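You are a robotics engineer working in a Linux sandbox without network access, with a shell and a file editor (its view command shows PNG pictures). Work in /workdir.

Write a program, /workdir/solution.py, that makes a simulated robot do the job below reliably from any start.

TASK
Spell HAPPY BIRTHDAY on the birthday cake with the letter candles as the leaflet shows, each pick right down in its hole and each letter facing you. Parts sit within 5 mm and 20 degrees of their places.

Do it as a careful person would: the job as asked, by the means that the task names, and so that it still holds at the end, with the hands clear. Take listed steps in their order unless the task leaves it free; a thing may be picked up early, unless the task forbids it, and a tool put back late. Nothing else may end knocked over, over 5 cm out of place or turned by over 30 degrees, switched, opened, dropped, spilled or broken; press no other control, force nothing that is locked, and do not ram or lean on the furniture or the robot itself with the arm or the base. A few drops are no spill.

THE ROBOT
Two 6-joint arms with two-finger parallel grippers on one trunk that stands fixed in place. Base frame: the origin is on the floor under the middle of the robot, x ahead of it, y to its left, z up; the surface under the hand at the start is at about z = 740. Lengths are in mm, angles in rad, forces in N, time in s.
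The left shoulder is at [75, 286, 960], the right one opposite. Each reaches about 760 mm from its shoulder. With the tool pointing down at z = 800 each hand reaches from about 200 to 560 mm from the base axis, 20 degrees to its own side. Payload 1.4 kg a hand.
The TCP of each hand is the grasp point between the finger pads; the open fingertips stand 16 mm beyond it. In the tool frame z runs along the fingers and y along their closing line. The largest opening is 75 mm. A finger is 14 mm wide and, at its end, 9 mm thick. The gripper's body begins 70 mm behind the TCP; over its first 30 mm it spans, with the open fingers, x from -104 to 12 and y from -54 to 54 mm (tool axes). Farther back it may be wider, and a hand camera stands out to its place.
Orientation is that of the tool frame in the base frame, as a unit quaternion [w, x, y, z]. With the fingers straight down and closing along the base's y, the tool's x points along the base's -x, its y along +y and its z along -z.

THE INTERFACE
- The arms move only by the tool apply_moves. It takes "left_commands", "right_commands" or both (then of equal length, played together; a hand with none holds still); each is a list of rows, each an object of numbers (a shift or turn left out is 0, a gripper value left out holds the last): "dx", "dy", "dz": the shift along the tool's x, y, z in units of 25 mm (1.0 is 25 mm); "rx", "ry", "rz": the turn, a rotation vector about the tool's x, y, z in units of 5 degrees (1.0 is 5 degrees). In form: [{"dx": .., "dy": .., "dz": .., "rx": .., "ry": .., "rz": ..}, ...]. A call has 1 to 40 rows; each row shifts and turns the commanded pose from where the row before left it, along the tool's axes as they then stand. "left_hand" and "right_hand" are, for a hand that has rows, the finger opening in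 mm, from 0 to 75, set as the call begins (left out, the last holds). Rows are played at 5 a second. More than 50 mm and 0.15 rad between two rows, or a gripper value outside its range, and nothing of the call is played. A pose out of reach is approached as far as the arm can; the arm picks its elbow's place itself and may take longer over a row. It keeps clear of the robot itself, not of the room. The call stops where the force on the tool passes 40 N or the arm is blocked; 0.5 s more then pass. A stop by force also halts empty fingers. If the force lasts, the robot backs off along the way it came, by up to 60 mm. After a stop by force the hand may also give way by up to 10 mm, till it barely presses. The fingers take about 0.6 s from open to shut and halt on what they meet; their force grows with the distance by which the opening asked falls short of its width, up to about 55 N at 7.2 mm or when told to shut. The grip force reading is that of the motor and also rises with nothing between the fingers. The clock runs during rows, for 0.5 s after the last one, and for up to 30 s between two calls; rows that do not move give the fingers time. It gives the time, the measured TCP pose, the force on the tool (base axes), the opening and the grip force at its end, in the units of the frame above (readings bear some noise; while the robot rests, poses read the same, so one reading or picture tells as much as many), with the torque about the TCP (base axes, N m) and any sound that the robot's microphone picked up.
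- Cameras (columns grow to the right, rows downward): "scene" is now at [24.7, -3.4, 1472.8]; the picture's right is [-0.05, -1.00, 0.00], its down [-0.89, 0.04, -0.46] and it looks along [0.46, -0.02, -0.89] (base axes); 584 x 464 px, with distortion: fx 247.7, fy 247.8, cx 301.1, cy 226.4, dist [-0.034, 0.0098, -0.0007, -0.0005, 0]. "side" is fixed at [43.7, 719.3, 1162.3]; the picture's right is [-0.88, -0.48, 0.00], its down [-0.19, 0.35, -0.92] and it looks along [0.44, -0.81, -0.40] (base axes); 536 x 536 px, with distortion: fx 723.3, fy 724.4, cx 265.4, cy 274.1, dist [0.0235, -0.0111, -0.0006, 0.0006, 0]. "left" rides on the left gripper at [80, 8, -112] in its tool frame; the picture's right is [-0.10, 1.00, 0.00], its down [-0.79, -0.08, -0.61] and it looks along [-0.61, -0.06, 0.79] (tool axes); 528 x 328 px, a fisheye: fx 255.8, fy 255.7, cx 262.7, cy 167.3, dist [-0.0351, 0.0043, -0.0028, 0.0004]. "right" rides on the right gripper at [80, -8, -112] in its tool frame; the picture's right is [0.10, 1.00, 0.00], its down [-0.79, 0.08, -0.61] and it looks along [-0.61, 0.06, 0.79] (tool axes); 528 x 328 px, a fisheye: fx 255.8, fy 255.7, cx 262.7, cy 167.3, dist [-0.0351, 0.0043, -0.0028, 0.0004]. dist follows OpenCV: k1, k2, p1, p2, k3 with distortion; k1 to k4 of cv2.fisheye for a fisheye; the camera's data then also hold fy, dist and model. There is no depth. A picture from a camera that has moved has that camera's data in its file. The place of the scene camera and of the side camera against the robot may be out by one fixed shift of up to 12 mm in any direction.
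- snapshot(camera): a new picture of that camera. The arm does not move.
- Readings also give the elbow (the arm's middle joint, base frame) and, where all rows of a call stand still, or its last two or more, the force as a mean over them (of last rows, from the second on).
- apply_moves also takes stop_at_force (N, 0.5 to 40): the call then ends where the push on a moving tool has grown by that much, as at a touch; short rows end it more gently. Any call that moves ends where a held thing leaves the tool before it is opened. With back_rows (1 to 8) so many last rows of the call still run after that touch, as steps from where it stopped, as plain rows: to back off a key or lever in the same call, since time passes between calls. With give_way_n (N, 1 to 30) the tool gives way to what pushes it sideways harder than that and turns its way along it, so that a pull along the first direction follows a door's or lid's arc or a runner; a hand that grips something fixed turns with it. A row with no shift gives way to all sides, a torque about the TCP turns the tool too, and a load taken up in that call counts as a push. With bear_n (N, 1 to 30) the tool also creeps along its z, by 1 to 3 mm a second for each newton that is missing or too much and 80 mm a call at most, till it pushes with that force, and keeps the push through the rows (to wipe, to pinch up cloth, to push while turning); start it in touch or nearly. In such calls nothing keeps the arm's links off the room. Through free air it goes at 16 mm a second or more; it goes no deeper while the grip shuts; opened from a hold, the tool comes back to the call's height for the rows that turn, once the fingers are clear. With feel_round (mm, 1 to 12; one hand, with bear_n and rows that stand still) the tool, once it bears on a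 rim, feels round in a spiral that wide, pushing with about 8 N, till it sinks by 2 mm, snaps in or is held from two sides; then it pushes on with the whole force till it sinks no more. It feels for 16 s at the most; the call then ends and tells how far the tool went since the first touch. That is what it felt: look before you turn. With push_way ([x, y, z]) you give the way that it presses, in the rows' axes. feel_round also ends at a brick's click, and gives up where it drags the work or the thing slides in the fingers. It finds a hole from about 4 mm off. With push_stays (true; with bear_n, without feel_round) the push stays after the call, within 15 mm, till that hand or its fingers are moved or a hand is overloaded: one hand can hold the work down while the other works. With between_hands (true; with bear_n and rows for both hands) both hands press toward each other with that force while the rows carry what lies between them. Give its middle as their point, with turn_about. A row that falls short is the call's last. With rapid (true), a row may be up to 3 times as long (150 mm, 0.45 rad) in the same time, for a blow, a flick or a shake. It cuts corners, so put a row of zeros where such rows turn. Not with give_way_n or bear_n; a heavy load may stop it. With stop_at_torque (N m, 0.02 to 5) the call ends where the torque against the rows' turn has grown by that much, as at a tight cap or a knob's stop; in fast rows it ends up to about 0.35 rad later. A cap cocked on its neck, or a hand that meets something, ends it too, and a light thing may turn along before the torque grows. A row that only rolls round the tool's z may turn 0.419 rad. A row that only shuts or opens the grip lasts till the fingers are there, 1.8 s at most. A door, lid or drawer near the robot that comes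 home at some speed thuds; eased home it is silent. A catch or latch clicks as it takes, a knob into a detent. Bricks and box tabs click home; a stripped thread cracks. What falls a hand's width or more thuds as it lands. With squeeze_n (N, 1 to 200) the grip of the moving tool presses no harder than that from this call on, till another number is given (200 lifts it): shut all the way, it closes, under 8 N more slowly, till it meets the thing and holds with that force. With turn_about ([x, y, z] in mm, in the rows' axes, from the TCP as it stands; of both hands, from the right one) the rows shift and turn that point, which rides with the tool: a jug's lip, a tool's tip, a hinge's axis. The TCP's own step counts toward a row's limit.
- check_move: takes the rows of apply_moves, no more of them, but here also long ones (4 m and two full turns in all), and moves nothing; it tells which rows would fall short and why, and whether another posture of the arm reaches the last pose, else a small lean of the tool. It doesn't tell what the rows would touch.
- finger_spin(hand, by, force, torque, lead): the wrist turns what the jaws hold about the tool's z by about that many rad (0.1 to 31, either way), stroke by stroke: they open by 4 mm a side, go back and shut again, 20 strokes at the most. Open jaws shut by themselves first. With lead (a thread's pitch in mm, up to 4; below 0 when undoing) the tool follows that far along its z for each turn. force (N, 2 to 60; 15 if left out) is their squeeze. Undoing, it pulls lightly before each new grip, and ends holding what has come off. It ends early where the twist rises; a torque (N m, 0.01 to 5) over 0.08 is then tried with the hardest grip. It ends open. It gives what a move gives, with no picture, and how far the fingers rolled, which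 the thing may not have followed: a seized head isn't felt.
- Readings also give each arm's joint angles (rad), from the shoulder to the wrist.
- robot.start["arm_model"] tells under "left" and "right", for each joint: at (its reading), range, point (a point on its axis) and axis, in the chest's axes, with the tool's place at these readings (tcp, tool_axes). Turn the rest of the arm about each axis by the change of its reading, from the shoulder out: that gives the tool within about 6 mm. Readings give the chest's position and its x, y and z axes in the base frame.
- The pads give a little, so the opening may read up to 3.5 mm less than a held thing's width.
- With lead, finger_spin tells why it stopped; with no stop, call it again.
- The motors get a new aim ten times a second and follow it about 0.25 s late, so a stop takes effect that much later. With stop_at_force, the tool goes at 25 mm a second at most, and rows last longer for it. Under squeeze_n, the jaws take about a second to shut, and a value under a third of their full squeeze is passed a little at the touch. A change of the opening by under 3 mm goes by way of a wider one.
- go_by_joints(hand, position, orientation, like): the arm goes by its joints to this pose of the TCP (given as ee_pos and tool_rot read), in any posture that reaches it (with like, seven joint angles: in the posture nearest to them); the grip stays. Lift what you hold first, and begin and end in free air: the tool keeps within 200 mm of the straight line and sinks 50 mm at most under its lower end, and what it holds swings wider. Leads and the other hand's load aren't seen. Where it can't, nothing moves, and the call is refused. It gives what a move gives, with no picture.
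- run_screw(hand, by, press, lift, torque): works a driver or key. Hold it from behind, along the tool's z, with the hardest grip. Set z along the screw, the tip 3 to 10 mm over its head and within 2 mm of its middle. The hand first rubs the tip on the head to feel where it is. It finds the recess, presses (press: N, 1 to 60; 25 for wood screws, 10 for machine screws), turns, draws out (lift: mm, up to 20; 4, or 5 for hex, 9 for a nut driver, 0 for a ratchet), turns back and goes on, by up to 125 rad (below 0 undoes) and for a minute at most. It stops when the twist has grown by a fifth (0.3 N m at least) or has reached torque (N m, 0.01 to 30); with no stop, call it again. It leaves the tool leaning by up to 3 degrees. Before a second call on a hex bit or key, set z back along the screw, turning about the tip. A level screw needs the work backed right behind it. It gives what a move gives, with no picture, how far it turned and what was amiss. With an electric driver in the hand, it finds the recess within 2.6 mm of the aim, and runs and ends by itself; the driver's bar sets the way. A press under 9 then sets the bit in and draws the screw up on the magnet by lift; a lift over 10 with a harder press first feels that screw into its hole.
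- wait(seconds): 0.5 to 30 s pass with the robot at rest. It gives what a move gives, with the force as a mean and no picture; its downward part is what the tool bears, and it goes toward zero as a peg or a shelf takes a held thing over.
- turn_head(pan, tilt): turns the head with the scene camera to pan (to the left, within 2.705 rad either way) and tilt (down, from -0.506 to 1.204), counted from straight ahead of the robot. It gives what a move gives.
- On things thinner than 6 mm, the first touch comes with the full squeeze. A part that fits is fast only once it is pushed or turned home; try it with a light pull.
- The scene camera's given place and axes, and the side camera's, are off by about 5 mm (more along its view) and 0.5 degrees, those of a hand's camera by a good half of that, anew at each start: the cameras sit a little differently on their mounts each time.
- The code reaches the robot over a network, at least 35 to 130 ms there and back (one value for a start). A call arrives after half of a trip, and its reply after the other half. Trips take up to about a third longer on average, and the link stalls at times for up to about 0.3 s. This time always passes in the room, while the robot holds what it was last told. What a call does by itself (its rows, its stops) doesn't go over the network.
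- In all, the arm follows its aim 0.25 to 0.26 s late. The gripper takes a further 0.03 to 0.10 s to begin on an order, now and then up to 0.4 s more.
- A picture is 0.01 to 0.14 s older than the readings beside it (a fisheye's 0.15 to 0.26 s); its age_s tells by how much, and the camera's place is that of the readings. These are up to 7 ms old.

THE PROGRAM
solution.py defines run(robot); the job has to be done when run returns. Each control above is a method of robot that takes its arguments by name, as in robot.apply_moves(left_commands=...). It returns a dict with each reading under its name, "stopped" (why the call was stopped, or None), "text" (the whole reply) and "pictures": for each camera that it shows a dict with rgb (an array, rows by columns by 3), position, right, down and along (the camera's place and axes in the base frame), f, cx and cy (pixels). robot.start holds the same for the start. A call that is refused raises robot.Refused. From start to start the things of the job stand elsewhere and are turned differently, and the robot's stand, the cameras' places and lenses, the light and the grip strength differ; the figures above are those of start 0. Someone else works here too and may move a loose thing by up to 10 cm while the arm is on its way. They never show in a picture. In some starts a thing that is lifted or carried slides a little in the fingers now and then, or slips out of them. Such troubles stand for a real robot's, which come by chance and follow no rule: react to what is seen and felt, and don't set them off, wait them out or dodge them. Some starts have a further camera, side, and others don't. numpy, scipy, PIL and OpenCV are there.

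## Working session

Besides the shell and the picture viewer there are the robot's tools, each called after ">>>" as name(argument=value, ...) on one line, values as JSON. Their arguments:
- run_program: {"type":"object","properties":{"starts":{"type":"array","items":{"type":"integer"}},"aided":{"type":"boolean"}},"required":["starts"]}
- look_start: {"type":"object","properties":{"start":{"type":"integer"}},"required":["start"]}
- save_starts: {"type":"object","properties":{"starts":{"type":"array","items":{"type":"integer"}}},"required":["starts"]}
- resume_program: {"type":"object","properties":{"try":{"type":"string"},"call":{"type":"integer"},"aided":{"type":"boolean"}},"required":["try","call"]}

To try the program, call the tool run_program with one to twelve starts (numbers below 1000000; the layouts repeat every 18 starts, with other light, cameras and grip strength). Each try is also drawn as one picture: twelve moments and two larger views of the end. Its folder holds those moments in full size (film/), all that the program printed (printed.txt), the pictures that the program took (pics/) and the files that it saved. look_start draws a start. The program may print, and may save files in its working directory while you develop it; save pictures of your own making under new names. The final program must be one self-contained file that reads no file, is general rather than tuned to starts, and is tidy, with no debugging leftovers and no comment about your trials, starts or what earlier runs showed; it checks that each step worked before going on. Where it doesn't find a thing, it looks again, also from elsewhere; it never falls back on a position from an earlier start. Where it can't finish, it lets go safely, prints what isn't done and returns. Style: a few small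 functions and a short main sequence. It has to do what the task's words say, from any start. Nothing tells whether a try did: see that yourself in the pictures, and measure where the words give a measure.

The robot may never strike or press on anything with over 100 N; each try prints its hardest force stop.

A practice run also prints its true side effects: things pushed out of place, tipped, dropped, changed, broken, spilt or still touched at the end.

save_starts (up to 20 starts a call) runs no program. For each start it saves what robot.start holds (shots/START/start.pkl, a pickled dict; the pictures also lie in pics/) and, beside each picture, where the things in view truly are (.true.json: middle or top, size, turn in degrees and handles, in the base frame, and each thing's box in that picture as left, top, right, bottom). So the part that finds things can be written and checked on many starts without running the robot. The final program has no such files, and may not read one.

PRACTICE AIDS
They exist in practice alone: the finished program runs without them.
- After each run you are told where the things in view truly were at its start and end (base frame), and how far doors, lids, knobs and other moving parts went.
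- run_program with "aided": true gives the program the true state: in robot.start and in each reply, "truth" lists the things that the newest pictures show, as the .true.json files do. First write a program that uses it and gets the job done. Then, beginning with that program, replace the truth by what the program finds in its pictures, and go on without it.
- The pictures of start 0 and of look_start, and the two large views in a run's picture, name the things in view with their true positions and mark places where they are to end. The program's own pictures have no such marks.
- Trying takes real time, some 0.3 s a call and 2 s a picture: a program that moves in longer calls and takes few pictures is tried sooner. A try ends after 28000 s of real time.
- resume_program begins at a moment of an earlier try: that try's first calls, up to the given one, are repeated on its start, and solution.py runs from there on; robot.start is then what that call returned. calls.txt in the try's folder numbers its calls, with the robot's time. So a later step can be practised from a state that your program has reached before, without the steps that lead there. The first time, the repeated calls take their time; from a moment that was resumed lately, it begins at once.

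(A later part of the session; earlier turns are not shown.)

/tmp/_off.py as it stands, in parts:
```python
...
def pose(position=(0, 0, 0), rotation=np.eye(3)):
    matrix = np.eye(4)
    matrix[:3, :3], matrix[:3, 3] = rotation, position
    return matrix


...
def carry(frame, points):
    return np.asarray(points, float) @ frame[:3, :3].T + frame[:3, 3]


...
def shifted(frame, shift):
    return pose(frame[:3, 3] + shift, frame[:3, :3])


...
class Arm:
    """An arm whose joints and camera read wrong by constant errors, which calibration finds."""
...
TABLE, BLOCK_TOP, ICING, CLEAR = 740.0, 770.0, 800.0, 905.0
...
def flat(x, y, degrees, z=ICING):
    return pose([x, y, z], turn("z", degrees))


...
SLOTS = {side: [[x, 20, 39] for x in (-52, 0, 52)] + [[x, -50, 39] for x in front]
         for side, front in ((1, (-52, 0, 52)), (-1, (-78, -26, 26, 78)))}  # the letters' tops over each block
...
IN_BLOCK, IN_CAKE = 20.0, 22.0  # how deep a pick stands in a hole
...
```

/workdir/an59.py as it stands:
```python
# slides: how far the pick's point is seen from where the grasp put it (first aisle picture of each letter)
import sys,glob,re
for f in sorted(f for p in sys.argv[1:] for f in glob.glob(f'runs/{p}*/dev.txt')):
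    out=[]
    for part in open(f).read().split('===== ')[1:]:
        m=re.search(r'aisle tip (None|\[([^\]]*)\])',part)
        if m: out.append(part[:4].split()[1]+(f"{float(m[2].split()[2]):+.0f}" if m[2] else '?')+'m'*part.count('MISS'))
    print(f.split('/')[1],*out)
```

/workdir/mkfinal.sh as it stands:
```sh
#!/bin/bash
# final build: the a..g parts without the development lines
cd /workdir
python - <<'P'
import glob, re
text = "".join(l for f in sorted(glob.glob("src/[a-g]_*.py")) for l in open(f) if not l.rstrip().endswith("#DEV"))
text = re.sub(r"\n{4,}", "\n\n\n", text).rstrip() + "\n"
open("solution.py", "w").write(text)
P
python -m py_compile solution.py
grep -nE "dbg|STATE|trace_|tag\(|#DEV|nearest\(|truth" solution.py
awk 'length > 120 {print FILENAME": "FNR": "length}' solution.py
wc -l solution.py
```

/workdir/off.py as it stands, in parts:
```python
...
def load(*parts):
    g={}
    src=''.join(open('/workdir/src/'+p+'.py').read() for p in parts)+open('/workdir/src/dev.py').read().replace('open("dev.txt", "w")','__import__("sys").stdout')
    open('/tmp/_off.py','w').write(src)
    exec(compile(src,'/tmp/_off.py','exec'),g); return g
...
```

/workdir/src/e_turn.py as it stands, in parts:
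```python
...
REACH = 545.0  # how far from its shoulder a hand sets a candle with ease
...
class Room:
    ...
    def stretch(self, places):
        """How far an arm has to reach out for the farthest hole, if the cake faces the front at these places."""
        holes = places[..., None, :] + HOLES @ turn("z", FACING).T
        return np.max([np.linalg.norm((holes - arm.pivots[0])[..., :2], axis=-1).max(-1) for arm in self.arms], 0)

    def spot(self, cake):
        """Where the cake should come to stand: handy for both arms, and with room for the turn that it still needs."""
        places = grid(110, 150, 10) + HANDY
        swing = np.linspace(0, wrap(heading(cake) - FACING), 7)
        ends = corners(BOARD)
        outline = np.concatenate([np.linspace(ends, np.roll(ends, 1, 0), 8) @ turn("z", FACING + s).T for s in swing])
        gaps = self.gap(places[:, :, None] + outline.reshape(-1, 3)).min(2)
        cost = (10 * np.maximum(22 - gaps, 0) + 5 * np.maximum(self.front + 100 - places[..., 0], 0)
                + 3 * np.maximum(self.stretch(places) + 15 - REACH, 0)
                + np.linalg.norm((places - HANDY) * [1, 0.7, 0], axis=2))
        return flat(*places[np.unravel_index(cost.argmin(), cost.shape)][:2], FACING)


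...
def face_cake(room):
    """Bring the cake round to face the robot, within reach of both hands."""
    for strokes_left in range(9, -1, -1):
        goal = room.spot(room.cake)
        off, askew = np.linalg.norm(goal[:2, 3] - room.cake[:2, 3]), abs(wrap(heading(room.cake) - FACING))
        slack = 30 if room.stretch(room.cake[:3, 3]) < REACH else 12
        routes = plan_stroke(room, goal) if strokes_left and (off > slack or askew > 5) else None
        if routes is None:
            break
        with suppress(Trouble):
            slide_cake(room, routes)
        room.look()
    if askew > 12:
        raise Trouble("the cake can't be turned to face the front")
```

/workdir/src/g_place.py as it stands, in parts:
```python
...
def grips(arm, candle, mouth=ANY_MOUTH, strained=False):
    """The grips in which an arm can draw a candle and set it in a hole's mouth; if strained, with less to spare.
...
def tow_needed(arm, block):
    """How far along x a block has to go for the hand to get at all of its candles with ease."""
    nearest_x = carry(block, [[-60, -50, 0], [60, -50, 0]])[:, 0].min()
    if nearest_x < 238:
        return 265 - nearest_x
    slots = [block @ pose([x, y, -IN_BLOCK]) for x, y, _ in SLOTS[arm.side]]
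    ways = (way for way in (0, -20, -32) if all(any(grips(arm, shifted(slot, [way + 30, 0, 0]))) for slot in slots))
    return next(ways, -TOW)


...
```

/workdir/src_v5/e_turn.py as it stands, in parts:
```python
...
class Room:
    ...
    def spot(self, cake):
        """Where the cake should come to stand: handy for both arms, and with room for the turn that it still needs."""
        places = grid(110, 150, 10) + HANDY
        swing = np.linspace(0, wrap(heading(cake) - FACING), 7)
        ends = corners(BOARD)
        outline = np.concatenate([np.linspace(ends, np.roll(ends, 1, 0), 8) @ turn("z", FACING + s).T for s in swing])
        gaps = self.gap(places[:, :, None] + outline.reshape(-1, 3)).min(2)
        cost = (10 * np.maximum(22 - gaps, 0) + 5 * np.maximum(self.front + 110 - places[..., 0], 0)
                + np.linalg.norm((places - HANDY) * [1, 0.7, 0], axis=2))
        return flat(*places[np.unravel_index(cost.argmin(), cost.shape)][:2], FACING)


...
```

```bash
cd /workdir && for d in runs/032_*; do echo $d; grep -h "^grip" $d/dev.txt | awk '{printf "%s/%s ", $2,$3} END {print ""}'; grep -h "^tow\|TROUBLE\|^stroke" $d/dev.txt | cut -c1-130; done; python an59.py 032 2>&1 | tail -12 | cut -c1-200
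```

```text
runs/032_start11
45/35 0/35 30/35 0/35 15/35 0/35 0/35 15/35 0/35 0/35 0/35 0/35 0/35 
tow? left 0
tow? right 0
stroke 0.5 60 ([-35, 70, 0], [0, 1, 0]) 10 {1: array([-5.9,  6. , -0. ]), -1: array([ 0.7, -7.6, -0. ])}
stroke 1 36.04076494137988 ([120, 40, 0], [1, 0, 0]) 10 {1: array([-1. ,  3.7, -0. ]), -1: array([-5.6, -6.3, -0. ])}
stroke 1 5.540764941379848 ([120, 40, 0], [1, 0, 0]) 10 {1: array([ 4.2,  7.1, -0.2]), -1: array([ 3.5, -5.6, -0.2])}
runs/032_start12
0/35 0/35 0/35 0/35 0/35 0/35 0/35 0/35 0/35 0/35 0/35 0/35 0/35 
tow? left 0
tow? right 0
stroke 1 1.9457063313419667 ([120, 0, 0], [1, 0, 0]) 10 {1: array([-4.4, 10.2, -0. ]), -1: array([-5.3, -7.8, -0. ])}
stroke 1 -1.0542936686580333 ([120, 0, 0], [1, 0, 0]) 10 {1: array([ 1.8,  3.6, -0. ]), -1: array([  2.7, -12.4,  -0. ])}
runs/032_start377719
0/35 0/35 0/35 0/35 0/35 0/35 -15/35 0/35 -15/35 0/35 0/35 -15/35 -15/35 
tow? left 0
tow? right 0
stroke 1 -63.98991830902963 ([120, -40, 0], [1, 0, 0]) 10 {1: array([-6. ,  2.8, -0. ]), -1: array([ 1. , -1.7, -0. ])}
stroke 1 -0.9899183090296333 ([120, 0, 0], [1, 0, 0]) 10 {1: array([ 4.8,  8.2, -0.1]), -1: array([ 5.2, -7.8, -0.1])}
032_start11 H-2 A+3 P+0 P-3 Y-2 B+1 I+2mm R+2 T+1 H+0 D-0 A+2 Y-2
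032_start12 H+0 A+2 P+1 P+0 Y+0 B+3 I+0mm R+1 T+0 H+2 D+1 A-1 Y+0
032_start377719 H+1 A+2 P+2 P-0 Y+3 B+2 I-1m R+3 T-7m H+4 D-1 A-2 Y+0
```

```bash
cd /workdir && cat > an64.py <<'P'
import sys; sys.argv=sys.argv[:1]
from mc import *
import json
arms=[Arm(r,h) for h in('left','right')]
for n in (1,2,3,5,7,8,10,11,13,14,17):
    T={}
    for f in glob.glob(f'shots/{n}/pics/*.true.json'):
        for t in json.load(open(f))['things']: T[t['name']]=t
    out=[]
    for a,k in zip(arms,('pale','dark')):
        b=T[k+' candle block']; b=flat(*b['centre'][:2],b['yaw'],BLOCK_TOP); w=tow_needed(a,b)
        far=np.linalg.norm((carry(b,[[-52,20,0],[52,20,0]])-a.pivots[0])[:,:2],axis=1).max()
        b=shifted(b,[w,0,0]); G=[]
        for x,y,_ in SLOTS[a.side][:3]:
            o=min(grips(a,b@pose([x,y,-IN_BLOCK])),key=lambda o:abs(o[0])/15+abs(o[1]-20)/8+12*o[2],default=None)
            G.append(f'{o[0]}/{o[1]}/{o[2]:.2f}' if o else None)
        out+=[k,'far',round(far),'tow',round(w),*G,'|']
    print(n,*out)
P
time python an64.py
```

```text
1 pale far 439 tow 0 0/12/0.00 0/20/0.00 0/20/0.00 | dark far 478 tow 0 0/20/0.00 0/20/0.05 -30/20/0.00 |
2 pale far 462 tow 0 0/20/0.00 0/20/0.00 0/20/0.00 | dark far 524 tow 0 -30/28/0.06 -45/28/0.00 -45/28/0.10 |
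3 pale far 452 tow 0 0/20/0.00 0/20/0.00 0/20/0.00 | dark far 423 tow 0 0/20/0.00 0/20/0.00 0/20/0.00 |
5 pale far 411 tow 0 0/12/0.00 0/20/0.00 0/20/0.00 | dark far 546 tow -20 -45/28/0.00 -45/28/0.00 -45/28/0.08 |
7 pale far 409 tow 0 0/20/0.00 0/20/0.00 0/20/0.00 | dark far 484 tow 0 0/20/0.03 -15/20/0.00 -30/20/0.02 |
8 pale far 436 tow 0 0/20/0.00 0/20/0.00 0/20/0.00 | dark far 487 tow 0 0/20/0.01 0/20/0.00 0/20/0.00 |
10 pale far 491 tow 0 30/20/0.01 15/20/0.06 15/20/0.05 | dark far 539 tow -32 -30/20/0.00 -45/20/0.00 -45/28/0.01 |
11 pale far 496 tow 0 0/4/0.17 30/20/0.00 0/20/0.04 | dark far 545 tow 0 -30/28/0.07 -15/28/0.04 -15/28/0.00 |
13 pale far 306 tow 0 30/20/0.00 15/20/0.00 0/12/0.00 | dark far 409 tow 0 -15/20/0.00 -15/12/0.00 -30/20/0.00 |
14 pale far 451 tow 0 15/20/0.00 15/20/0.00 0/20/0.00 | dark far 360 tow 0 0/20/0.00 0/20/0.00 0/20/0.00 |
17 pale far 279 tow 42 0/20/0.00 0/20/0.00 0/20/0.00 | dark far 463 tow 0 0/20/0.00 0/20/0.00 0/20/0.02 |
real	0m53.650s
user	0m49.881s
sys	0m0.276s
```

```bash
cd /workdir && sed -i 's/shifted(slot, \[way + 30, 0, 0\])/shifted(slot, [way + 45, 0, 0])/' src/g_place.py && python an64.py | cut -c1-140; (python mc.py 0 240 > mc_b.txt 2>&1 &) ; echo started
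```

```text
1 pale far 439 tow 0 0/12/0.00 0/20/0.00 0/20/0.00 | dark far 478 tow 0 0/20/0.00 0/20/0.05 -30/20/0.00 |
2 pale far 462 tow 0 0/20/0.00 0/20/0.00 0/20/0.00 | dark far 524 tow -20 -30/20/0.03 -30/28/0.00 -45/28/0.00 |
3 pale far 452 tow 0 0/20/0.00 0/20/0.00 0/20/0.00 | dark far 423 tow 0 0/20/0.00 0/20/0.00 0/20/0.00 |
5 pale far 411 tow 0 0/12/0.00 0/20/0.00 0/20/0.00 | dark far 546 tow -45 -30/20/0.04 -30/20/0.07 -30/28/0.02 |
7 pale far 409 tow 0 0/20/0.00 0/20/0.00 0/20/0.00 | dark far 484 tow 0 0/20/0.03 -15/20/0.00 -30/20/0.02 |
8 pale far 436 tow 0 0/20/0.00 0/20/0.00 0/20/0.00 | dark far 487 tow 0 0/20/0.01 0/20/0.00 0/20/0.00 |
10 pale far 491 tow 0 30/20/0.01 15/20/0.06 15/20/0.05 | dark far 539 tow -45 -15/20/0.00 -30/20/0.00 -45/20/0.04 |
11 pale far 496 tow -20 30/20/0.04 0/20/0.02 0/20/0.00 | dark far 545 tow -20 -15/28/0.01 0/28/0.04 0/20/0.02 |
13 pale far 306 tow 0 30/20/0.00 15/20/0.00 0/12/0.00 | dark far 409 tow 0 -15/20/0.00 -15/12/0.00 -30/20/0.00 |
14 pale far 451 tow 0 15/20/0.00 15/20/0.00 0/20/0.00 | dark far 360 tow 0 0/20/0.00 0/20/0.00 0/20/0.00 |
17 pale far 279 tow 42 0/20/0.00 0/20/0.00 0/20/0.00 | dark far 463 tow 0 0/20/0.00 0/20/0.00 0/20/0.02 |
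started
```

```bash
cd /workdir && ./mkfinal.sh && cp solution.py final_v6.py && rm -rf src_v6 && cp -r src src_v6 && diff final_v5.py final_v6.py | grep -c '^[<>]'
```

```text
1259 solution.py
66
```

>>> run_program(starts=[300008,300011,300012,300013,300016,300017,300018,300020,300023])

```text
start 300008: the program ran to its end; ended at 943 s after 640 calls; force stops 0; side effects: none; picture: runs/033_start300008/film.png
truly, at the start (base frame, mm): birthday cake middle [471.0, 18.0, 785.0], turned 79.0 degrees; red letter candle middle [505.0, -304.0, 779.0], turned -88.0 degrees; yellow letter candle middle [452.0, 281.0, 779.0], turned -81.0 degrees; blue letter candle middle [514.0, 344.0, 779.0], turned -81.0 degrees; blue letter candle middle [574.0, -273.0, 779.0], turned -87.0 degrees; green letter candle middle [444.0, 332.0, 779.0], turned -81.0 degrees; orange letter candle middle [523.0, 292.0, 779.0], turned -81.0 degrees; purple letter candle middle [509.0, -406.0, 779.0], turned -88.0 degrees; teal letter candle middle [436.0, 384.0, 779.0], turned -81.0 degrees; pink letter candle middle [578.0, -377.0, 779.0], turned -88.0 degrees; red letter candle middle [505.0, 395.0, 779.0], turned -81.0 degrees; brown letter candle middle [503.0, -250.0, 779.0], turned -87.0 degrees; yellow letter candle middle [576.0, -325.0, 779.0], turned -88.0 degrees; green letter candle middle [507.0, -354.0, 779.0], turned -88.0 degrees; pale candle block middle [494.0, 340.0, 755.0], turned -81.0 degrees; dark candle block middle [556.0, -327.0, 755.0], turned -88.0 degrees
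truly, at the end (base frame, mm): birthday cake middle [398.0, -6.0, 785.0], turned -93.0 degrees; red letter candle middle [366.0, -18.0, 807.0], turned -93.0 degrees; yellow letter candle middle [426.0, 20.0, 807.0], turned -94.0 degrees; blue letter candle middle [425.0, -7.0, 807.0], turned -93.0 degrees; blue letter candle middle [423.0, -33.0, 807.0], turned -93.0 degrees; green letter candle middle [421.0, -60.0, 807.0], turned -94.0 degrees; orange letter candle middle [373.0, 89.0, 807.0], turned -94.0 degrees; purple letter candle middle [371.0, 61.0, 807.0], turned -93.0 degrees; teal letter candle middle [370.0, 36.0, 807.0], turned -93.0 degrees; pink letter candle middle [368.0, 8.0, 807.0], turned -92.0 degrees; red letter candle middle [427.0, 46.0, 807.0], turned -94.0 degrees; brown letter candle middle [365.0, -45.0, 807.0], turned -93.0 degrees; yellow letter candle middle [365.0, -71.0, 807.0], turned -94.0 degrees; green letter candle middle [362.0, -98.0, 807.0], turned -93.0 degrees; pale candle block middle [495.0, 340.0, 755.0], turned -81.0 degrees; dark candle block middle [533.0, -323.0, 755.0], turned -85.0 degrees
The cake reads HAPPY BIRTHDAY.

start 300011: the program ran to its end; ended at 976 s after 669 calls; force stops 0; side effects: none; picture: runs/033_start300011/film.png
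truly, at the start (base frame, mm): birthday cake middle [472.0, 40.0, 785.0], turned 173.0 degrees; red letter candle middle [530.0, -263.0, 779.0], turned -87.0 degrees; yellow letter candle middle [371.0, 267.0, 779.0], turned -107.0 degrees; blue letter candle middle [454.0, 297.0, 779.0], turned -107.0 degrees; blue letter candle middle [599.0, -231.0, 779.0], turned -87.0 degrees; green letter candle middle [386.0, 317.0, 779.0], turned -107.0 degrees; orange letter candle middle [440.0, 246.0, 779.0], turned -107.0 degrees; purple letter candle middle [536.0, -365.0, 779.0], turned -87.0 degrees; teal letter candle middle [401.0, 366.0, 779.0], turned -107.0 degrees; pink letter candle middle [604.0, -335.0, 779.0], turned -87.0 degrees; red letter candle middle [468.0, 346.0, 779.0], turned -107.0 degrees; brown letter candle middle [528.0, -209.0, 779.0], turned -87.0 degrees; yellow letter candle middle [601.0, -283.0, 779.0], turned -87.0 degrees; green letter candle middle [533.0, -313.0, 779.0], turned -87.0 degrees; pale candle block middle [434.0, 302.0, 755.0], turned -107.0 degrees; dark candle block middle [582.0, -285.0, 755.0], turned -87.0 degrees
truly, at the end (base frame, mm): birthday cake middle [404.0, 12.0, 785.0], turned -89.0 degrees; red letter candle middle [375.0, -3.0, 807.0], turned -89.0 degrees; yellow letter candle middle [431.0, 38.0, 807.0], turned -89.0 degrees; blue letter candle middle [431.0, 13.0, 807.0], turned -89.0 degrees; blue letter candle middle [432.0, -13.0, 807.0], turned -89.0 degrees; green letter candle middle [431.0, -41.0, 807.0], turned -84.0 degrees; orange letter candle middle [372.0, 105.0, 807.0], turned -88.0 degrees; purple letter candle middle [373.0, 78.0, 807.0], turned -88.0 degrees; teal letter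 candle middle [374.0, 50.0, 807.0], turned -89.0 degrees; pink letter candle middle [373.0, 24.0, 807.0], turned -89.0 degrees; red letter candle middle [430.0, 65.0, 807.0], turned -89.0 degrees; brown letter candle middle [375.0, -28.0, 807.0], turned -89.0 degrees; yellow letter candle middle [376.0, -56.0, 807.0], turned -89.0 degrees; green letter candle middle [376.0, -82.0, 807.0], turned -89.0 degrees; pale candle block middle [434.0, 301.0, 755.0], turned -106.0 degrees; dark candle block middle [570.0, -284.0, 755.0], turned -85.0 degrees
The cake reads HAPPY BIRTHDAY.

start 300012: the program ran to its end; ended at 1015 s after 775 calls; force stops 0; side effects: none; picture: runs/033_start300012/film.png
truly, at the start (base frame, mm): birthday cake middle [321.0, 20.0, 785.0], turned 164.0 degrees; red letter candle middle [284.0, -211.0, 779.0], turned -108.0 degrees; yellow letter candle middle [228.0, 222.0, 779.0], turned -66.0 degrees; blue letter candle middle [271.0, 299.0, 779.0], turned -66.0 degrees; blue letter candle middle [359.0, -207.0, 779.0], turned -108.0 degrees; green letter candle middle [207.0, 270.0, 779.0], turned -66.0 degrees; orange letter candle middle [293.0, 252.0, 779.0], turned -66.0 degrees; purple letter candle middle [251.0, -308.0, 779.0], turned -109.0 degrees; teal letter candle middle [186.0, 317.0, 779.0], turned -66.0 degrees; pink letter candle middle [326.0, -306.0, 779.0], turned -108.0 degrees; red letter candle middle [249.0, 346.0, 779.0], turned -66.0 degrees; brown letter candle middle [301.0, -160.0, 779.0], turned -108.0 degrees; yellow letter candle middle [342.0, -256.0, 779.0], turned -109.0 degrees; green letter candle middle [267.0, -259.0, 779.0], turned -109.0 degrees; dark candle block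 middle [324.0, -251.0, 755.0], turned -108.0 degrees; pale candle block middle [253.0, 290.0, 755.0], turned -66.0 degrees
truly, at the end (base frame, mm): birthday cake middle [419.0, 20.0, 785.0], turned -90.0 degrees; red letter candle middle [388.0, 7.0, 807.0], turned -90.0 degrees; yellow letter candle middle [445.0, 47.0, 807.0], turned -91.0 degrees; blue letter candle middle [447.0, 19.0, 807.0], turned -92.0 degrees; blue letter candle middle [446.0, -6.0, 807.0], turned -91.0 degrees; green letter candle middle [445.0, -33.0, 807.0], turned -91.0 degrees; orange letter candle middle [389.0, 113.0, 807.0], turned -91.0 degrees; purple letter candle middle [390.0, 85.0, 807.0], turned -90.0 degrees; teal letter candle middle [389.0, 60.0, 807.0], turned -91.0 degrees; pink letter candle middle [389.0, 32.0, 807.0], turned -90.0 degrees; red letter candle middle [445.0, 72.0, 807.0], turned -91.0 degrees; brown letter candle middle [389.0, -20.0, 807.0], turned -90.0 degrees; yellow letter candle middle [388.0, -48.0, 807.0], turned -90.0 degrees; green letter candle middle [390.0, -74.0, 807.0], turned -91.0 degrees; pale candle block middle [291.0, 290.0, 755.0], turned -64.0 degrees; dark candle block middle [323.0, -251.0, 755.0], turned -109.0 degrees
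The cake reads HAPPY BIRTHDAY.

start 300013: the program ran to its end; ended at 823 s after 590 calls; force stops 0; side effects: none; picture: runs/033_start300013/film.png
truly, at the start (base frame, mm): birthday cake middle [389.0, -79.0, 785.0], turned -26.0 degrees; red letter candle middle [458.0, -360.0, 779.0], turned -94.0 degrees; yellow letter candle middle [386.0, 163.0, 779.0], turned -69.0 degrees; blue letter candle middle [434.0, 236.0, 779.0], turned -69.0 degrees; blue letter candle middle [530.0, -338.0, 779.0], turned -94.0 degrees; green letter candle middle [368.0, 211.0, 779.0], turned -69.0 degrees; orange letter candle middle [453.0, 188.0, 779.0], turned -69.0 degrees; purple letter candle middle [450.0, -463.0, 779.0], turned -94.0 degrees; teal letter candle middle [350.0, 260.0, 779.0], turned -69.0 degrees; pink letter candle middle [522.0, -442.0, 779.0], turned -94.0 degrees; red letter candle middle [415.0, 285.0, 779.0], turned -69.0 degrees; brown letter candle middle [462.0, -307.0, 779.0], turned -94.0 degrees; yellow letter candle middle [526.0, -390.0, 779.0], turned -94.0 degrees; green letter candle middle [454.0, -411.0, 779.0], turned -94.0 degrees; pale candle block middle [416.0, 228.0, 755.0], turned -69.0 degrees; dark candle block middle [506.0, -389.0, 755.0], turned -94.0 degrees
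truly, at the end (base frame, mm): birthday cake middle [360.0, -66.0, 785.0], turned -87.0 degrees; red letter candle middle [330.0, -82.0, 807.0], turned -89.0 degrees; yellow letter candle middle [386.0, -37.0, 807.0], turned -86.0 degrees; blue letter candle middle [387.0, -63.0, 807.0], turned -86.0 degrees; blue letter candle middle [388.0, -90.0, 807.0], turned -87.0 degrees; green letter candle middle [390.0, -116.0, 807.0], turned -86.0 degrees; orange letter candle middle [325.0, 26.0, 807.0], turned -86.0 degrees; purple letter candle middle [326.0, -2.0, 807.0], turned -86.0 degrees; teal letter candle middle [328.0, -27.0, 807.0], turned -86.0 degrees; pink letter candle middle [330.0, -55.0, 807.0], turned -87.0 degrees; red letter candle middle [384.0, -10.0, 807.0], turned -87.0 degrees; brown letter candle middle [333.0, -107.0, 807.0], turned -87.0 degrees; yellow letter candle middle [333.0, -133.0, 807.0], turned -87.0 degrees; green letter candle middle [335.0, -161.0, 807.0], turned -87.0 degrees; dark candle block middle [506.0, -389.0, 755.0], turned -94.0 degrees; pale candle block middle [416.0, 228.0, 755.0], turned -69.0 degrees
The cake reads HAPPY BIRTHDAY.

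start 300016: the program ran to its end; ended at 1004 s after 658 calls; force stops 0; side effects: none; picture: runs/033_start300016/film.png
truly, at the start (base frame, mm): birthday cake middle [518.0, -34.0, 785.0], turned 159.0 degrees; red letter candle middle [512.0, -336.0, 779.0], turned -86.0 degrees; yellow letter candle middle [479.0, 265.0, 779.0], turned -86.0 degrees; blue letter candle middle [546.0, 322.0, 779.0], turned -86.0 degrees; blue letter candle middle [580.0, -304.0, 779.0], turned -86.0 degrees; green letter candle middle [476.0, 317.0, 779.0], turned -86.0 degrees; orange letter candle middle [550.0, 270.0, 779.0], turned -86.0 degrees; purple letter candle middle [518.0, -439.0, 779.0], turned -86.0 degrees; teal letter candle middle [473.0, 369.0, 779.0], turned -86.0 degrees; pink letter candle middle [587.0, -408.0, 779.0], turned -86.0 degrees; red letter candle middle [542.0, 373.0, 779.0], turned -86.0 degrees; brown letter candle middle [509.0, -283.0, 779.0], turned -86.0 degrees; yellow letter candle middle [583.0, -356.0, 779.0], turned -86.0 degrees; green letter candle middle [515.0, -387.0, 779.0], turned -86.0 degrees; pale candle block middle [526.0, 320.0, 755.0], turned -86.0 degrees; dark candle block middle [564.0, -358.0, 755.0], turned -86.0 degrees
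truly, at the end (base frame, mm): birthday cake middle [403.0, -2.0, 785.0], turned -91.0 degrees; red letter candle middle [373.0, -15.0, 807.0], turned -91.0 degrees; yellow letter candle middle [430.0, 24.0, 807.0], turned -91.0 degrees; blue letter candle middle [430.0, -2.0, 807.0], turned -91.0 degrees; blue letter candle middle [430.0, -29.0, 807.0], turned -91.0 degrees; green letter candle middle [428.0, -55.0, 807.0], turned -90.0 degrees; orange letter candle middle [374.0, 92.0, 807.0], turned -90.0 degrees; purple letter candle middle [374.0, 65.0, 807.0], turned -90.0 degrees; teal letter candle middle [373.0, 39.0, 807.0], turned -91.0 degrees; pink letter candle middle [373.0, 10.0, 807.0], turned -90.0 degrees; red letter candle middle [431.0, 49.0, 807.0], turned -91.0 degrees; brown letter candle middle [373.0, -41.0, 807.0], turned -91.0 degrees; yellow letter candle middle [372.0, -69.0, 807.0], turned -91.0 degrees; green letter candle middle [372.0, -94.0, 807.0], turned -92.0 degrees; dark candle block middle [526.0, -354.0, 755.0], turned -81.0 degrees; pale candle block middle [526.0, 320.0, 755.0], turned -86.0 degrees
The cake reads HAPPY BIRTHDAY.

start 300017: the program ran to its end; ended at 969 s after 691 calls; force stops 0; side effects: none; picture: runs/033_start300017/film.png
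truly, at the start (base frame, mm): birthday cake middle [504.0, 31.0, 785.0], turned -173.0 degrees; red letter candle middle [527.0, -240.0, 779.0], turned -112.0 degrees; yellow letter candle middle [455.0, 302.0, 779.0], turned -104.0 degrees; blue letter candle middle [536.0, 335.0, 779.0], turned -104.0 degrees; blue letter candle middle [602.0, -242.0, 779.0], turned -112.0 degrees; green letter candle middle [468.0, 352.0, 779.0], turned -104.0 degrees; orange letter candle middle [524.0, 285.0, 779.0], turned -104.0 degrees; purple letter candle middle [487.0, -335.0, 779.0], turned -112.0 degrees; teal letter candle middle [481.0, 403.0, 779.0], turned -104.0 degrees; pink letter candle middle [562.0, -338.0, 779.0], turned -112.0 degrees; red letter candle middle [548.0, 386.0, 779.0], turned -104.0 degrees; brown letter candle middle [548.0, -191.0, 779.0], turned -112.0 degrees; yellow letter candle middle [582.0, -290.0, 779.0], turned -112.0 degrees; green letter candle middle [507.0, -287.0, 779.0], turned -112.0 degrees; pale candle block middle [517.0, 339.0, 755.0], turned -104.0 degrees; dark candle block middle [564.0, -283.0, 755.0], turned -112.0 degrees
truly, at the end (base frame, mm): birthday cake middle [378.0, -7.0, 785.0], turned -94.0 degrees; red letter candle middle [348.0, -19.0, 807.0], turned -94.0 degrees; yellow letter candle middle [408.0, 19.0, 807.0], turned -93.0 degrees; blue letter candle middle [406.0, -8.0, 807.0], turned -94.0 degrees; blue letter candle middle [403.0, -36.0, 807.0], turned -94.0 degrees; green letter candle middle [401.0, -62.0, 807.0], turned -94.0 degrees; orange letter candle middle [355.0, 89.0, 807.0], turned -94.0 degrees; purple letter candle middle [354.0, 62.0, 807.0], turned -94.0 degrees; teal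 letter candle middle [352.0, 36.0, 807.0], turned -94.0 degrees; pink letter candle middle [349.0, 8.0, 807.0], turned -95.0 degrees; red letter candle middle [409.0, 45.0, 807.0], turned -94.0 degrees; brown letter candle middle [346.0, -45.0, 807.0], turned -95.0 degrees; yellow letter candle middle [344.0, -71.0, 807.0], turned -94.0 degrees; green letter candle middle [341.0, -98.0, 807.0], turned -94.0 degrees; pale candle block middle [504.0, 340.0, 755.0], turned -103.0 degrees; dark candle block middle [552.0, -282.0, 755.0], turned -113.0 degrees
The cake reads HAPPY BIRTHDAY.

start 300018: the program ran to its end; ended at 816 s after 592 calls; force stops 0; side effects: none; picture: runs/033_start300018/film.png
truly, at the start (base frame, mm): birthday cake middle [380.0, 91.0, 785.0], turned -92.0 degrees; red letter candle middle [446.0, -152.0, 779.0], turned -96.0 degrees; yellow letter candle middle [397.0, 319.0, 779.0], turned -62.0 degrees; blue letter candle middle [435.0, 398.0, 779.0], turned -62.0 degrees; blue letter candle middle [519.0, -132.0, 779.0], turned -96.0 degrees; green letter candle middle [373.0, 365.0, 779.0], turned -62.0 degrees; orange letter candle middle [460.0, 352.0, 779.0], turned -62.0 degrees; purple letter candle middle [435.0, -254.0, 779.0], turned -96.0 degrees; teal letter candle middle [349.0, 411.0, 779.0], turned -62.0 degrees; pink letter candle middle [507.0, -236.0, 779.0], turned -96.0 degrees; red letter candle middle [411.0, 443.0, 779.0], turned -62.0 degrees; brown letter candle middle [453.0, -99.0, 779.0], turned -96.0 degrees; yellow letter candle middle [513.0, -184.0, 779.0], turned -96.0 degrees; green letter candle middle [441.0, -202.0, 779.0], turned -96.0 degrees; pale candle block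 middle [418.0, 388.0, 755.0], turned -62.0 degrees; dark candle block middle [494.0, -183.0, 755.0], turned -96.0 degrees
truly, at the end (base frame, mm): birthday cake middle [339.0, 90.0, 785.0], turned -88.0 degrees; red letter candle middle [310.0, 75.0, 807.0], turned -88.0 degrees; yellow letter candle middle [365.0, 118.0, 807.0], turned -87.0 degrees; blue letter candle middle [365.0, 92.0, 807.0], turned -87.0 degrees; blue letter candle middle [367.0, 65.0, 807.0], turned -88.0 degrees; green letter candle middle [368.0, 39.0, 807.0], turned -88.0 degrees; orange letter candle middle [305.0, 182.0, 807.0], turned -88.0 degrees; purple letter candle middle [306.0, 156.0, 807.0], turned -87.0 degrees; teal letter candle middle [307.0, 129.0, 807.0], turned -88.0 degrees; pink letter candle middle [309.0, 101.0, 807.0], turned -87.0 degrees; red letter candle middle [365.0, 143.0, 807.0], turned -88.0 degrees; brown letter candle middle [310.0, 49.0, 807.0], turned -88.0 degrees; yellow letter candle middle [313.0, 22.0, 807.0], turned -88.0 degrees; green letter candle middle [312.0, -4.0, 807.0], turned -90.0 degrees; pale candle block middle [418.0, 388.0, 755.0], turned -62.0 degrees
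The cake reads HAPPY BIRTHDAY.

start 300020: the program ran to its end; ended at 885 s after 609 calls; force stops 0; side effects: none; picture: runs/033_start300020/film.png
truly, at the start (base frame, mm): birthday cake middle [350.0, 90.0, 785.0], turned 35.0 degrees; red letter candle middle [327.0, -203.0, 779.0], turned -85.0 degrees; yellow letter candle middle [394.0, 373.0, 779.0], turned -99.0 degrees; blue letter candle middle [472.0, 414.0, 779.0], turned -99.0 degrees; blue letter candle middle [395.0, -170.0, 779.0], turned -85.0 degrees; green letter candle middle [403.0, 425.0, 779.0], turned -99.0 degrees; orange letter candle middle [465.0, 362.0, 779.0], turned -99.0 degrees; purple letter candle middle [336.0, -306.0, 779.0], turned -85.0 degrees; teal letter candle middle [411.0, 476.0, 779.0], turned -99.0 degrees; pink letter candle middle [403.0, -274.0, 779.0], turned -85.0 degrees; red letter candle middle [480.0, 465.0, 779.0], turned -99.0 degrees; brown letter candle middle [323.0, -150.0, 779.0], turned -85.0 degrees; yellow letter candle middle [399.0, -222.0, 779.0], turned -85.0 degrees; green letter candle middle [331.0, -254.0, 779.0], turned -85.0 degrees; dark candle block middle [380.0, -224.0, 755.0], turned -85.0 degrees; pale candle block middle [452.0, 416.0, 755.0], turned -99.0 degrees
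truly, at the end (base frame, mm): birthday cake middle [367.0, 70.0, 785.0], turned -87.0 degrees; red letter candle middle [338.0, 55.0, 807.0], turned -87.0 degrees; yellow letter candle middle [392.0, 98.0, 807.0], turned -88.0 degrees; blue letter candle middle [394.0, 73.0, 807.0], turned -88.0 degrees; blue letter candle middle [395.0, 46.0, 807.0], turned -87.0 degrees; green letter candle middle [395.0, 18.0, 807.0], turned -87.0 degrees; orange letter candle middle [333.0, 162.0, 807.0], turned -88.0 degrees; purple letter candle middle [334.0, 135.0, 807.0], turned -87.0 degrees; teal letter candle middle [335.0, 110.0, 807.0], turned -87.0 degrees; pink letter candle middle [336.0, 82.0, 807.0], turned -87.0 degrees; red letter candle middle [391.0, 125.0, 807.0], turned -88.0 degrees; brown letter candle middle [339.0, 30.0, 807.0], turned -87.0 degrees; yellow letter candle middle [340.0, 2.0, 807.0], turned -87.0 degrees; green letter candle middle [340.0, -23.0, 807.0], turned -88.0 degrees; pale candle block middle [452.0, 416.0, 755.0], turned -99.0 degrees; dark candle block middle [379.0, -224.0, 755.0], turned -85.0 degrees
The cake reads HAPPY BIRTHDAY.

start 300023: the program ran to its end; ended at 872 s after 630 calls; force stops 0; side effects: none; picture: runs/033_start300023/film.png
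truly, at the start (base frame, mm): birthday cake middle [322.0, -96.0, 785.0], turned -97.0 degrees; red letter candle middle [420.0, -436.0, 779.0], turned -110.0 degrees; yellow letter candle middle [223.0, 157.0, 779.0], turned -97.0 degrees; blue letter candle middle [300.0, 201.0, 779.0], turned -97.0 degrees; blue letter candle middle [496.0, -434.0, 779.0], turned -110.0 degrees; green letter candle middle [229.0, 209.0, 779.0], turned -97.0 degrees; orange letter candle middle [294.0, 149.0, 779.0], turned -97.0 degrees; purple letter candle middle [385.0, -532.0, 779.0], turned -110.0 degrees; teal letter candle middle [236.0, 260.0, 779.0], turned -97.0 degrees; pink letter candle middle [460.0, -532.0, 779.0], turned -110.0 degrees; red letter candle middle [305.0, 252.0, 779.0], turned -97.0 degrees; brown letter candle middle [439.0, -386.0, 779.0], turned -110.0 degrees; yellow letter candle middle [477.0, -483.0, 779.0], turned -110.0 degrees; green letter candle middle [403.0, -483.0, 779.0], turned -110.0 degrees; pale candle block middle [280.0, 202.0, 755.0], turned -97.0 degrees; dark candle block middle [459.0, -477.0, 755.0], turned -110.0 degrees
truly, at the end (base frame, mm): birthday cake middle [328.0, -74.0, 785.0], turned -91.0 degrees; red letter candle middle [299.0, -87.0, 807.0], turned -91.0 degrees; yellow letter candle middle [356.0, -47.0, 807.0], turned -91.0 degrees; blue letter candle middle [356.0, -74.0, 807.0], turned -91.0 degrees; blue letter candle middle [355.0, -100.0, 807.0], turned -91.0 degrees; green letter candle middle [355.0, -128.0, 807.0], turned -91.0 degrees; orange letter candle middle [301.0, 20.0, 807.0], turned -91.0 degrees; purple letter candle middle [300.0, -6.0, 807.0], turned -90.0 degrees; teal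 letter candle middle [300.0, -33.0, 807.0], turned -91.0 degrees; pink letter candle middle [299.0, -61.0, 807.0], turned -91.0 degrees; red letter candle middle [357.0, -21.0, 807.0], turned -91.0 degrees; brown letter candle middle [298.0, -112.0, 807.0], turned -91.0 degrees; yellow letter candle middle [297.0, -140.0, 807.0], turned -92.0 degrees; green letter candle middle [297.0, -167.0, 807.0], turned -92.0 degrees; dark candle block middle [459.0, -477.0, 755.0], turned -110.0 degrees; pale candle block middle [312.0, 201.0, 755.0], turned -97.0 degrees
The cake reads HAPPY BIRTHDAY.
```

```bash
cd /workdir; cat mc_b.txt | sed 's/\.\]/]/g; s/\. / /g; s/  */ /g'; python - <<'P'
import glob, cv2, numpy as np
tiles=[]
for n in (300018,300023,300017):
    f=sorted(glob.glob(f'runs/033_start{n}/pics/*_scene.png'))[-1]
    tiles.append(cv2.resize(cv2.imread(f)[130:330,160:440],None,fx=1.5,fy=1.5,interpolation=cv2.INTER_CUBIC))
cv2.imwrite('edge.png',np.hstack(tiles))
P
```

```text
Counter({'ok': 233, 'hole left': 3, 'candle right': 2, 'candle left': 2}) strokes [ 0 89 103 43 2 2 1]
candle right 1 59: cake [484 -84] -44 [444 219] -118 [ 582 -379] -62 fb 284 699 -> 8T cake [377 -78] -87 candle [ 583 -416]
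candle left 1 91: cake [502 74] -75 [577 436] -108 [ 549 -255] -91 fb 291 672 -> 0H cake [392 10] -89 candle [570 479]
hole left 1 98: cake [490 -94] -75 [391 213] -93 [ 524 -408] -86 fb 348 660 -> 4Y cake [454 -57] -89 candle 
candle left 3 116: cake [495 105] 162 [547 442] -110 [ 487 -213] -98 fb 340 702 -> 0H cake [447 63] -89 candle [542 484]
hole left 3 126: cake [508 -95] 172 [534 205] -83 [ 520 -440] -124 fb 359 731 -> 4Y cake [454 -63] -90 candle 
candle right 3 141: cake [ 519 -110] -115 [495 231] -91 [ 558 -443] -68 fb 345 729 -> 8T cake [440 -25] -92 candle [ 555 -483]
hole left 2 229: cake [ 503 -109] -71 [469 213] -69 [ 566 -427] -64 fb 362 688 -> 4Y cake [460 -59] -88 candle 
```

View /workdir/edge.png

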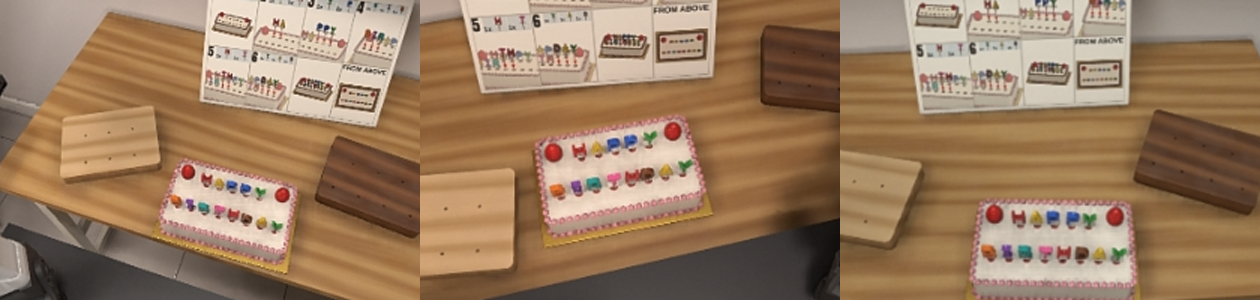

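```bash
cd /workdir && python - <<'P'
p='src/e_turn.py'; s=open(p).read()
s=s.replace("self.front + 100 -","self.front + 110 -")
s=s.replace('''        slack = 30 if room.stretch(room.cake[:3, 3]) < REACH else 12
''','''        slack = 30 if room.stretch(room.cake[:3, 3]) < REACH and room.cake[0, 3] > room.front + 100 else 12
''')
open(p,'w').write(s)
P
./mkfinal.sh && cp solution.py final_v7.py && rm -rf src_v7 && cp -r src src_v7 && diff final_v6.py final_v7.py; python -c "print(400014%18)"
```

```text
1259 solution.py
685c685
<         cost = (10 * np.maximum(22 - gaps, 0) + 5 * np.maximum(self.front + 100 - places[..., 0], 0)
---
>         cost = (10 * np.maximum(22 - gaps, 0) + 5 * np.maximum(self.front + 110 - places[..., 0], 0)
784c784
<         slack = 30 if room.stretch(room.cake[:3, 3]) < REACH else 12
---
>         slack = 30 if room.stretch(room.cake[:3, 3]) < REACH and room.cake[0, 3] > room.front + 100 else 12
0
```

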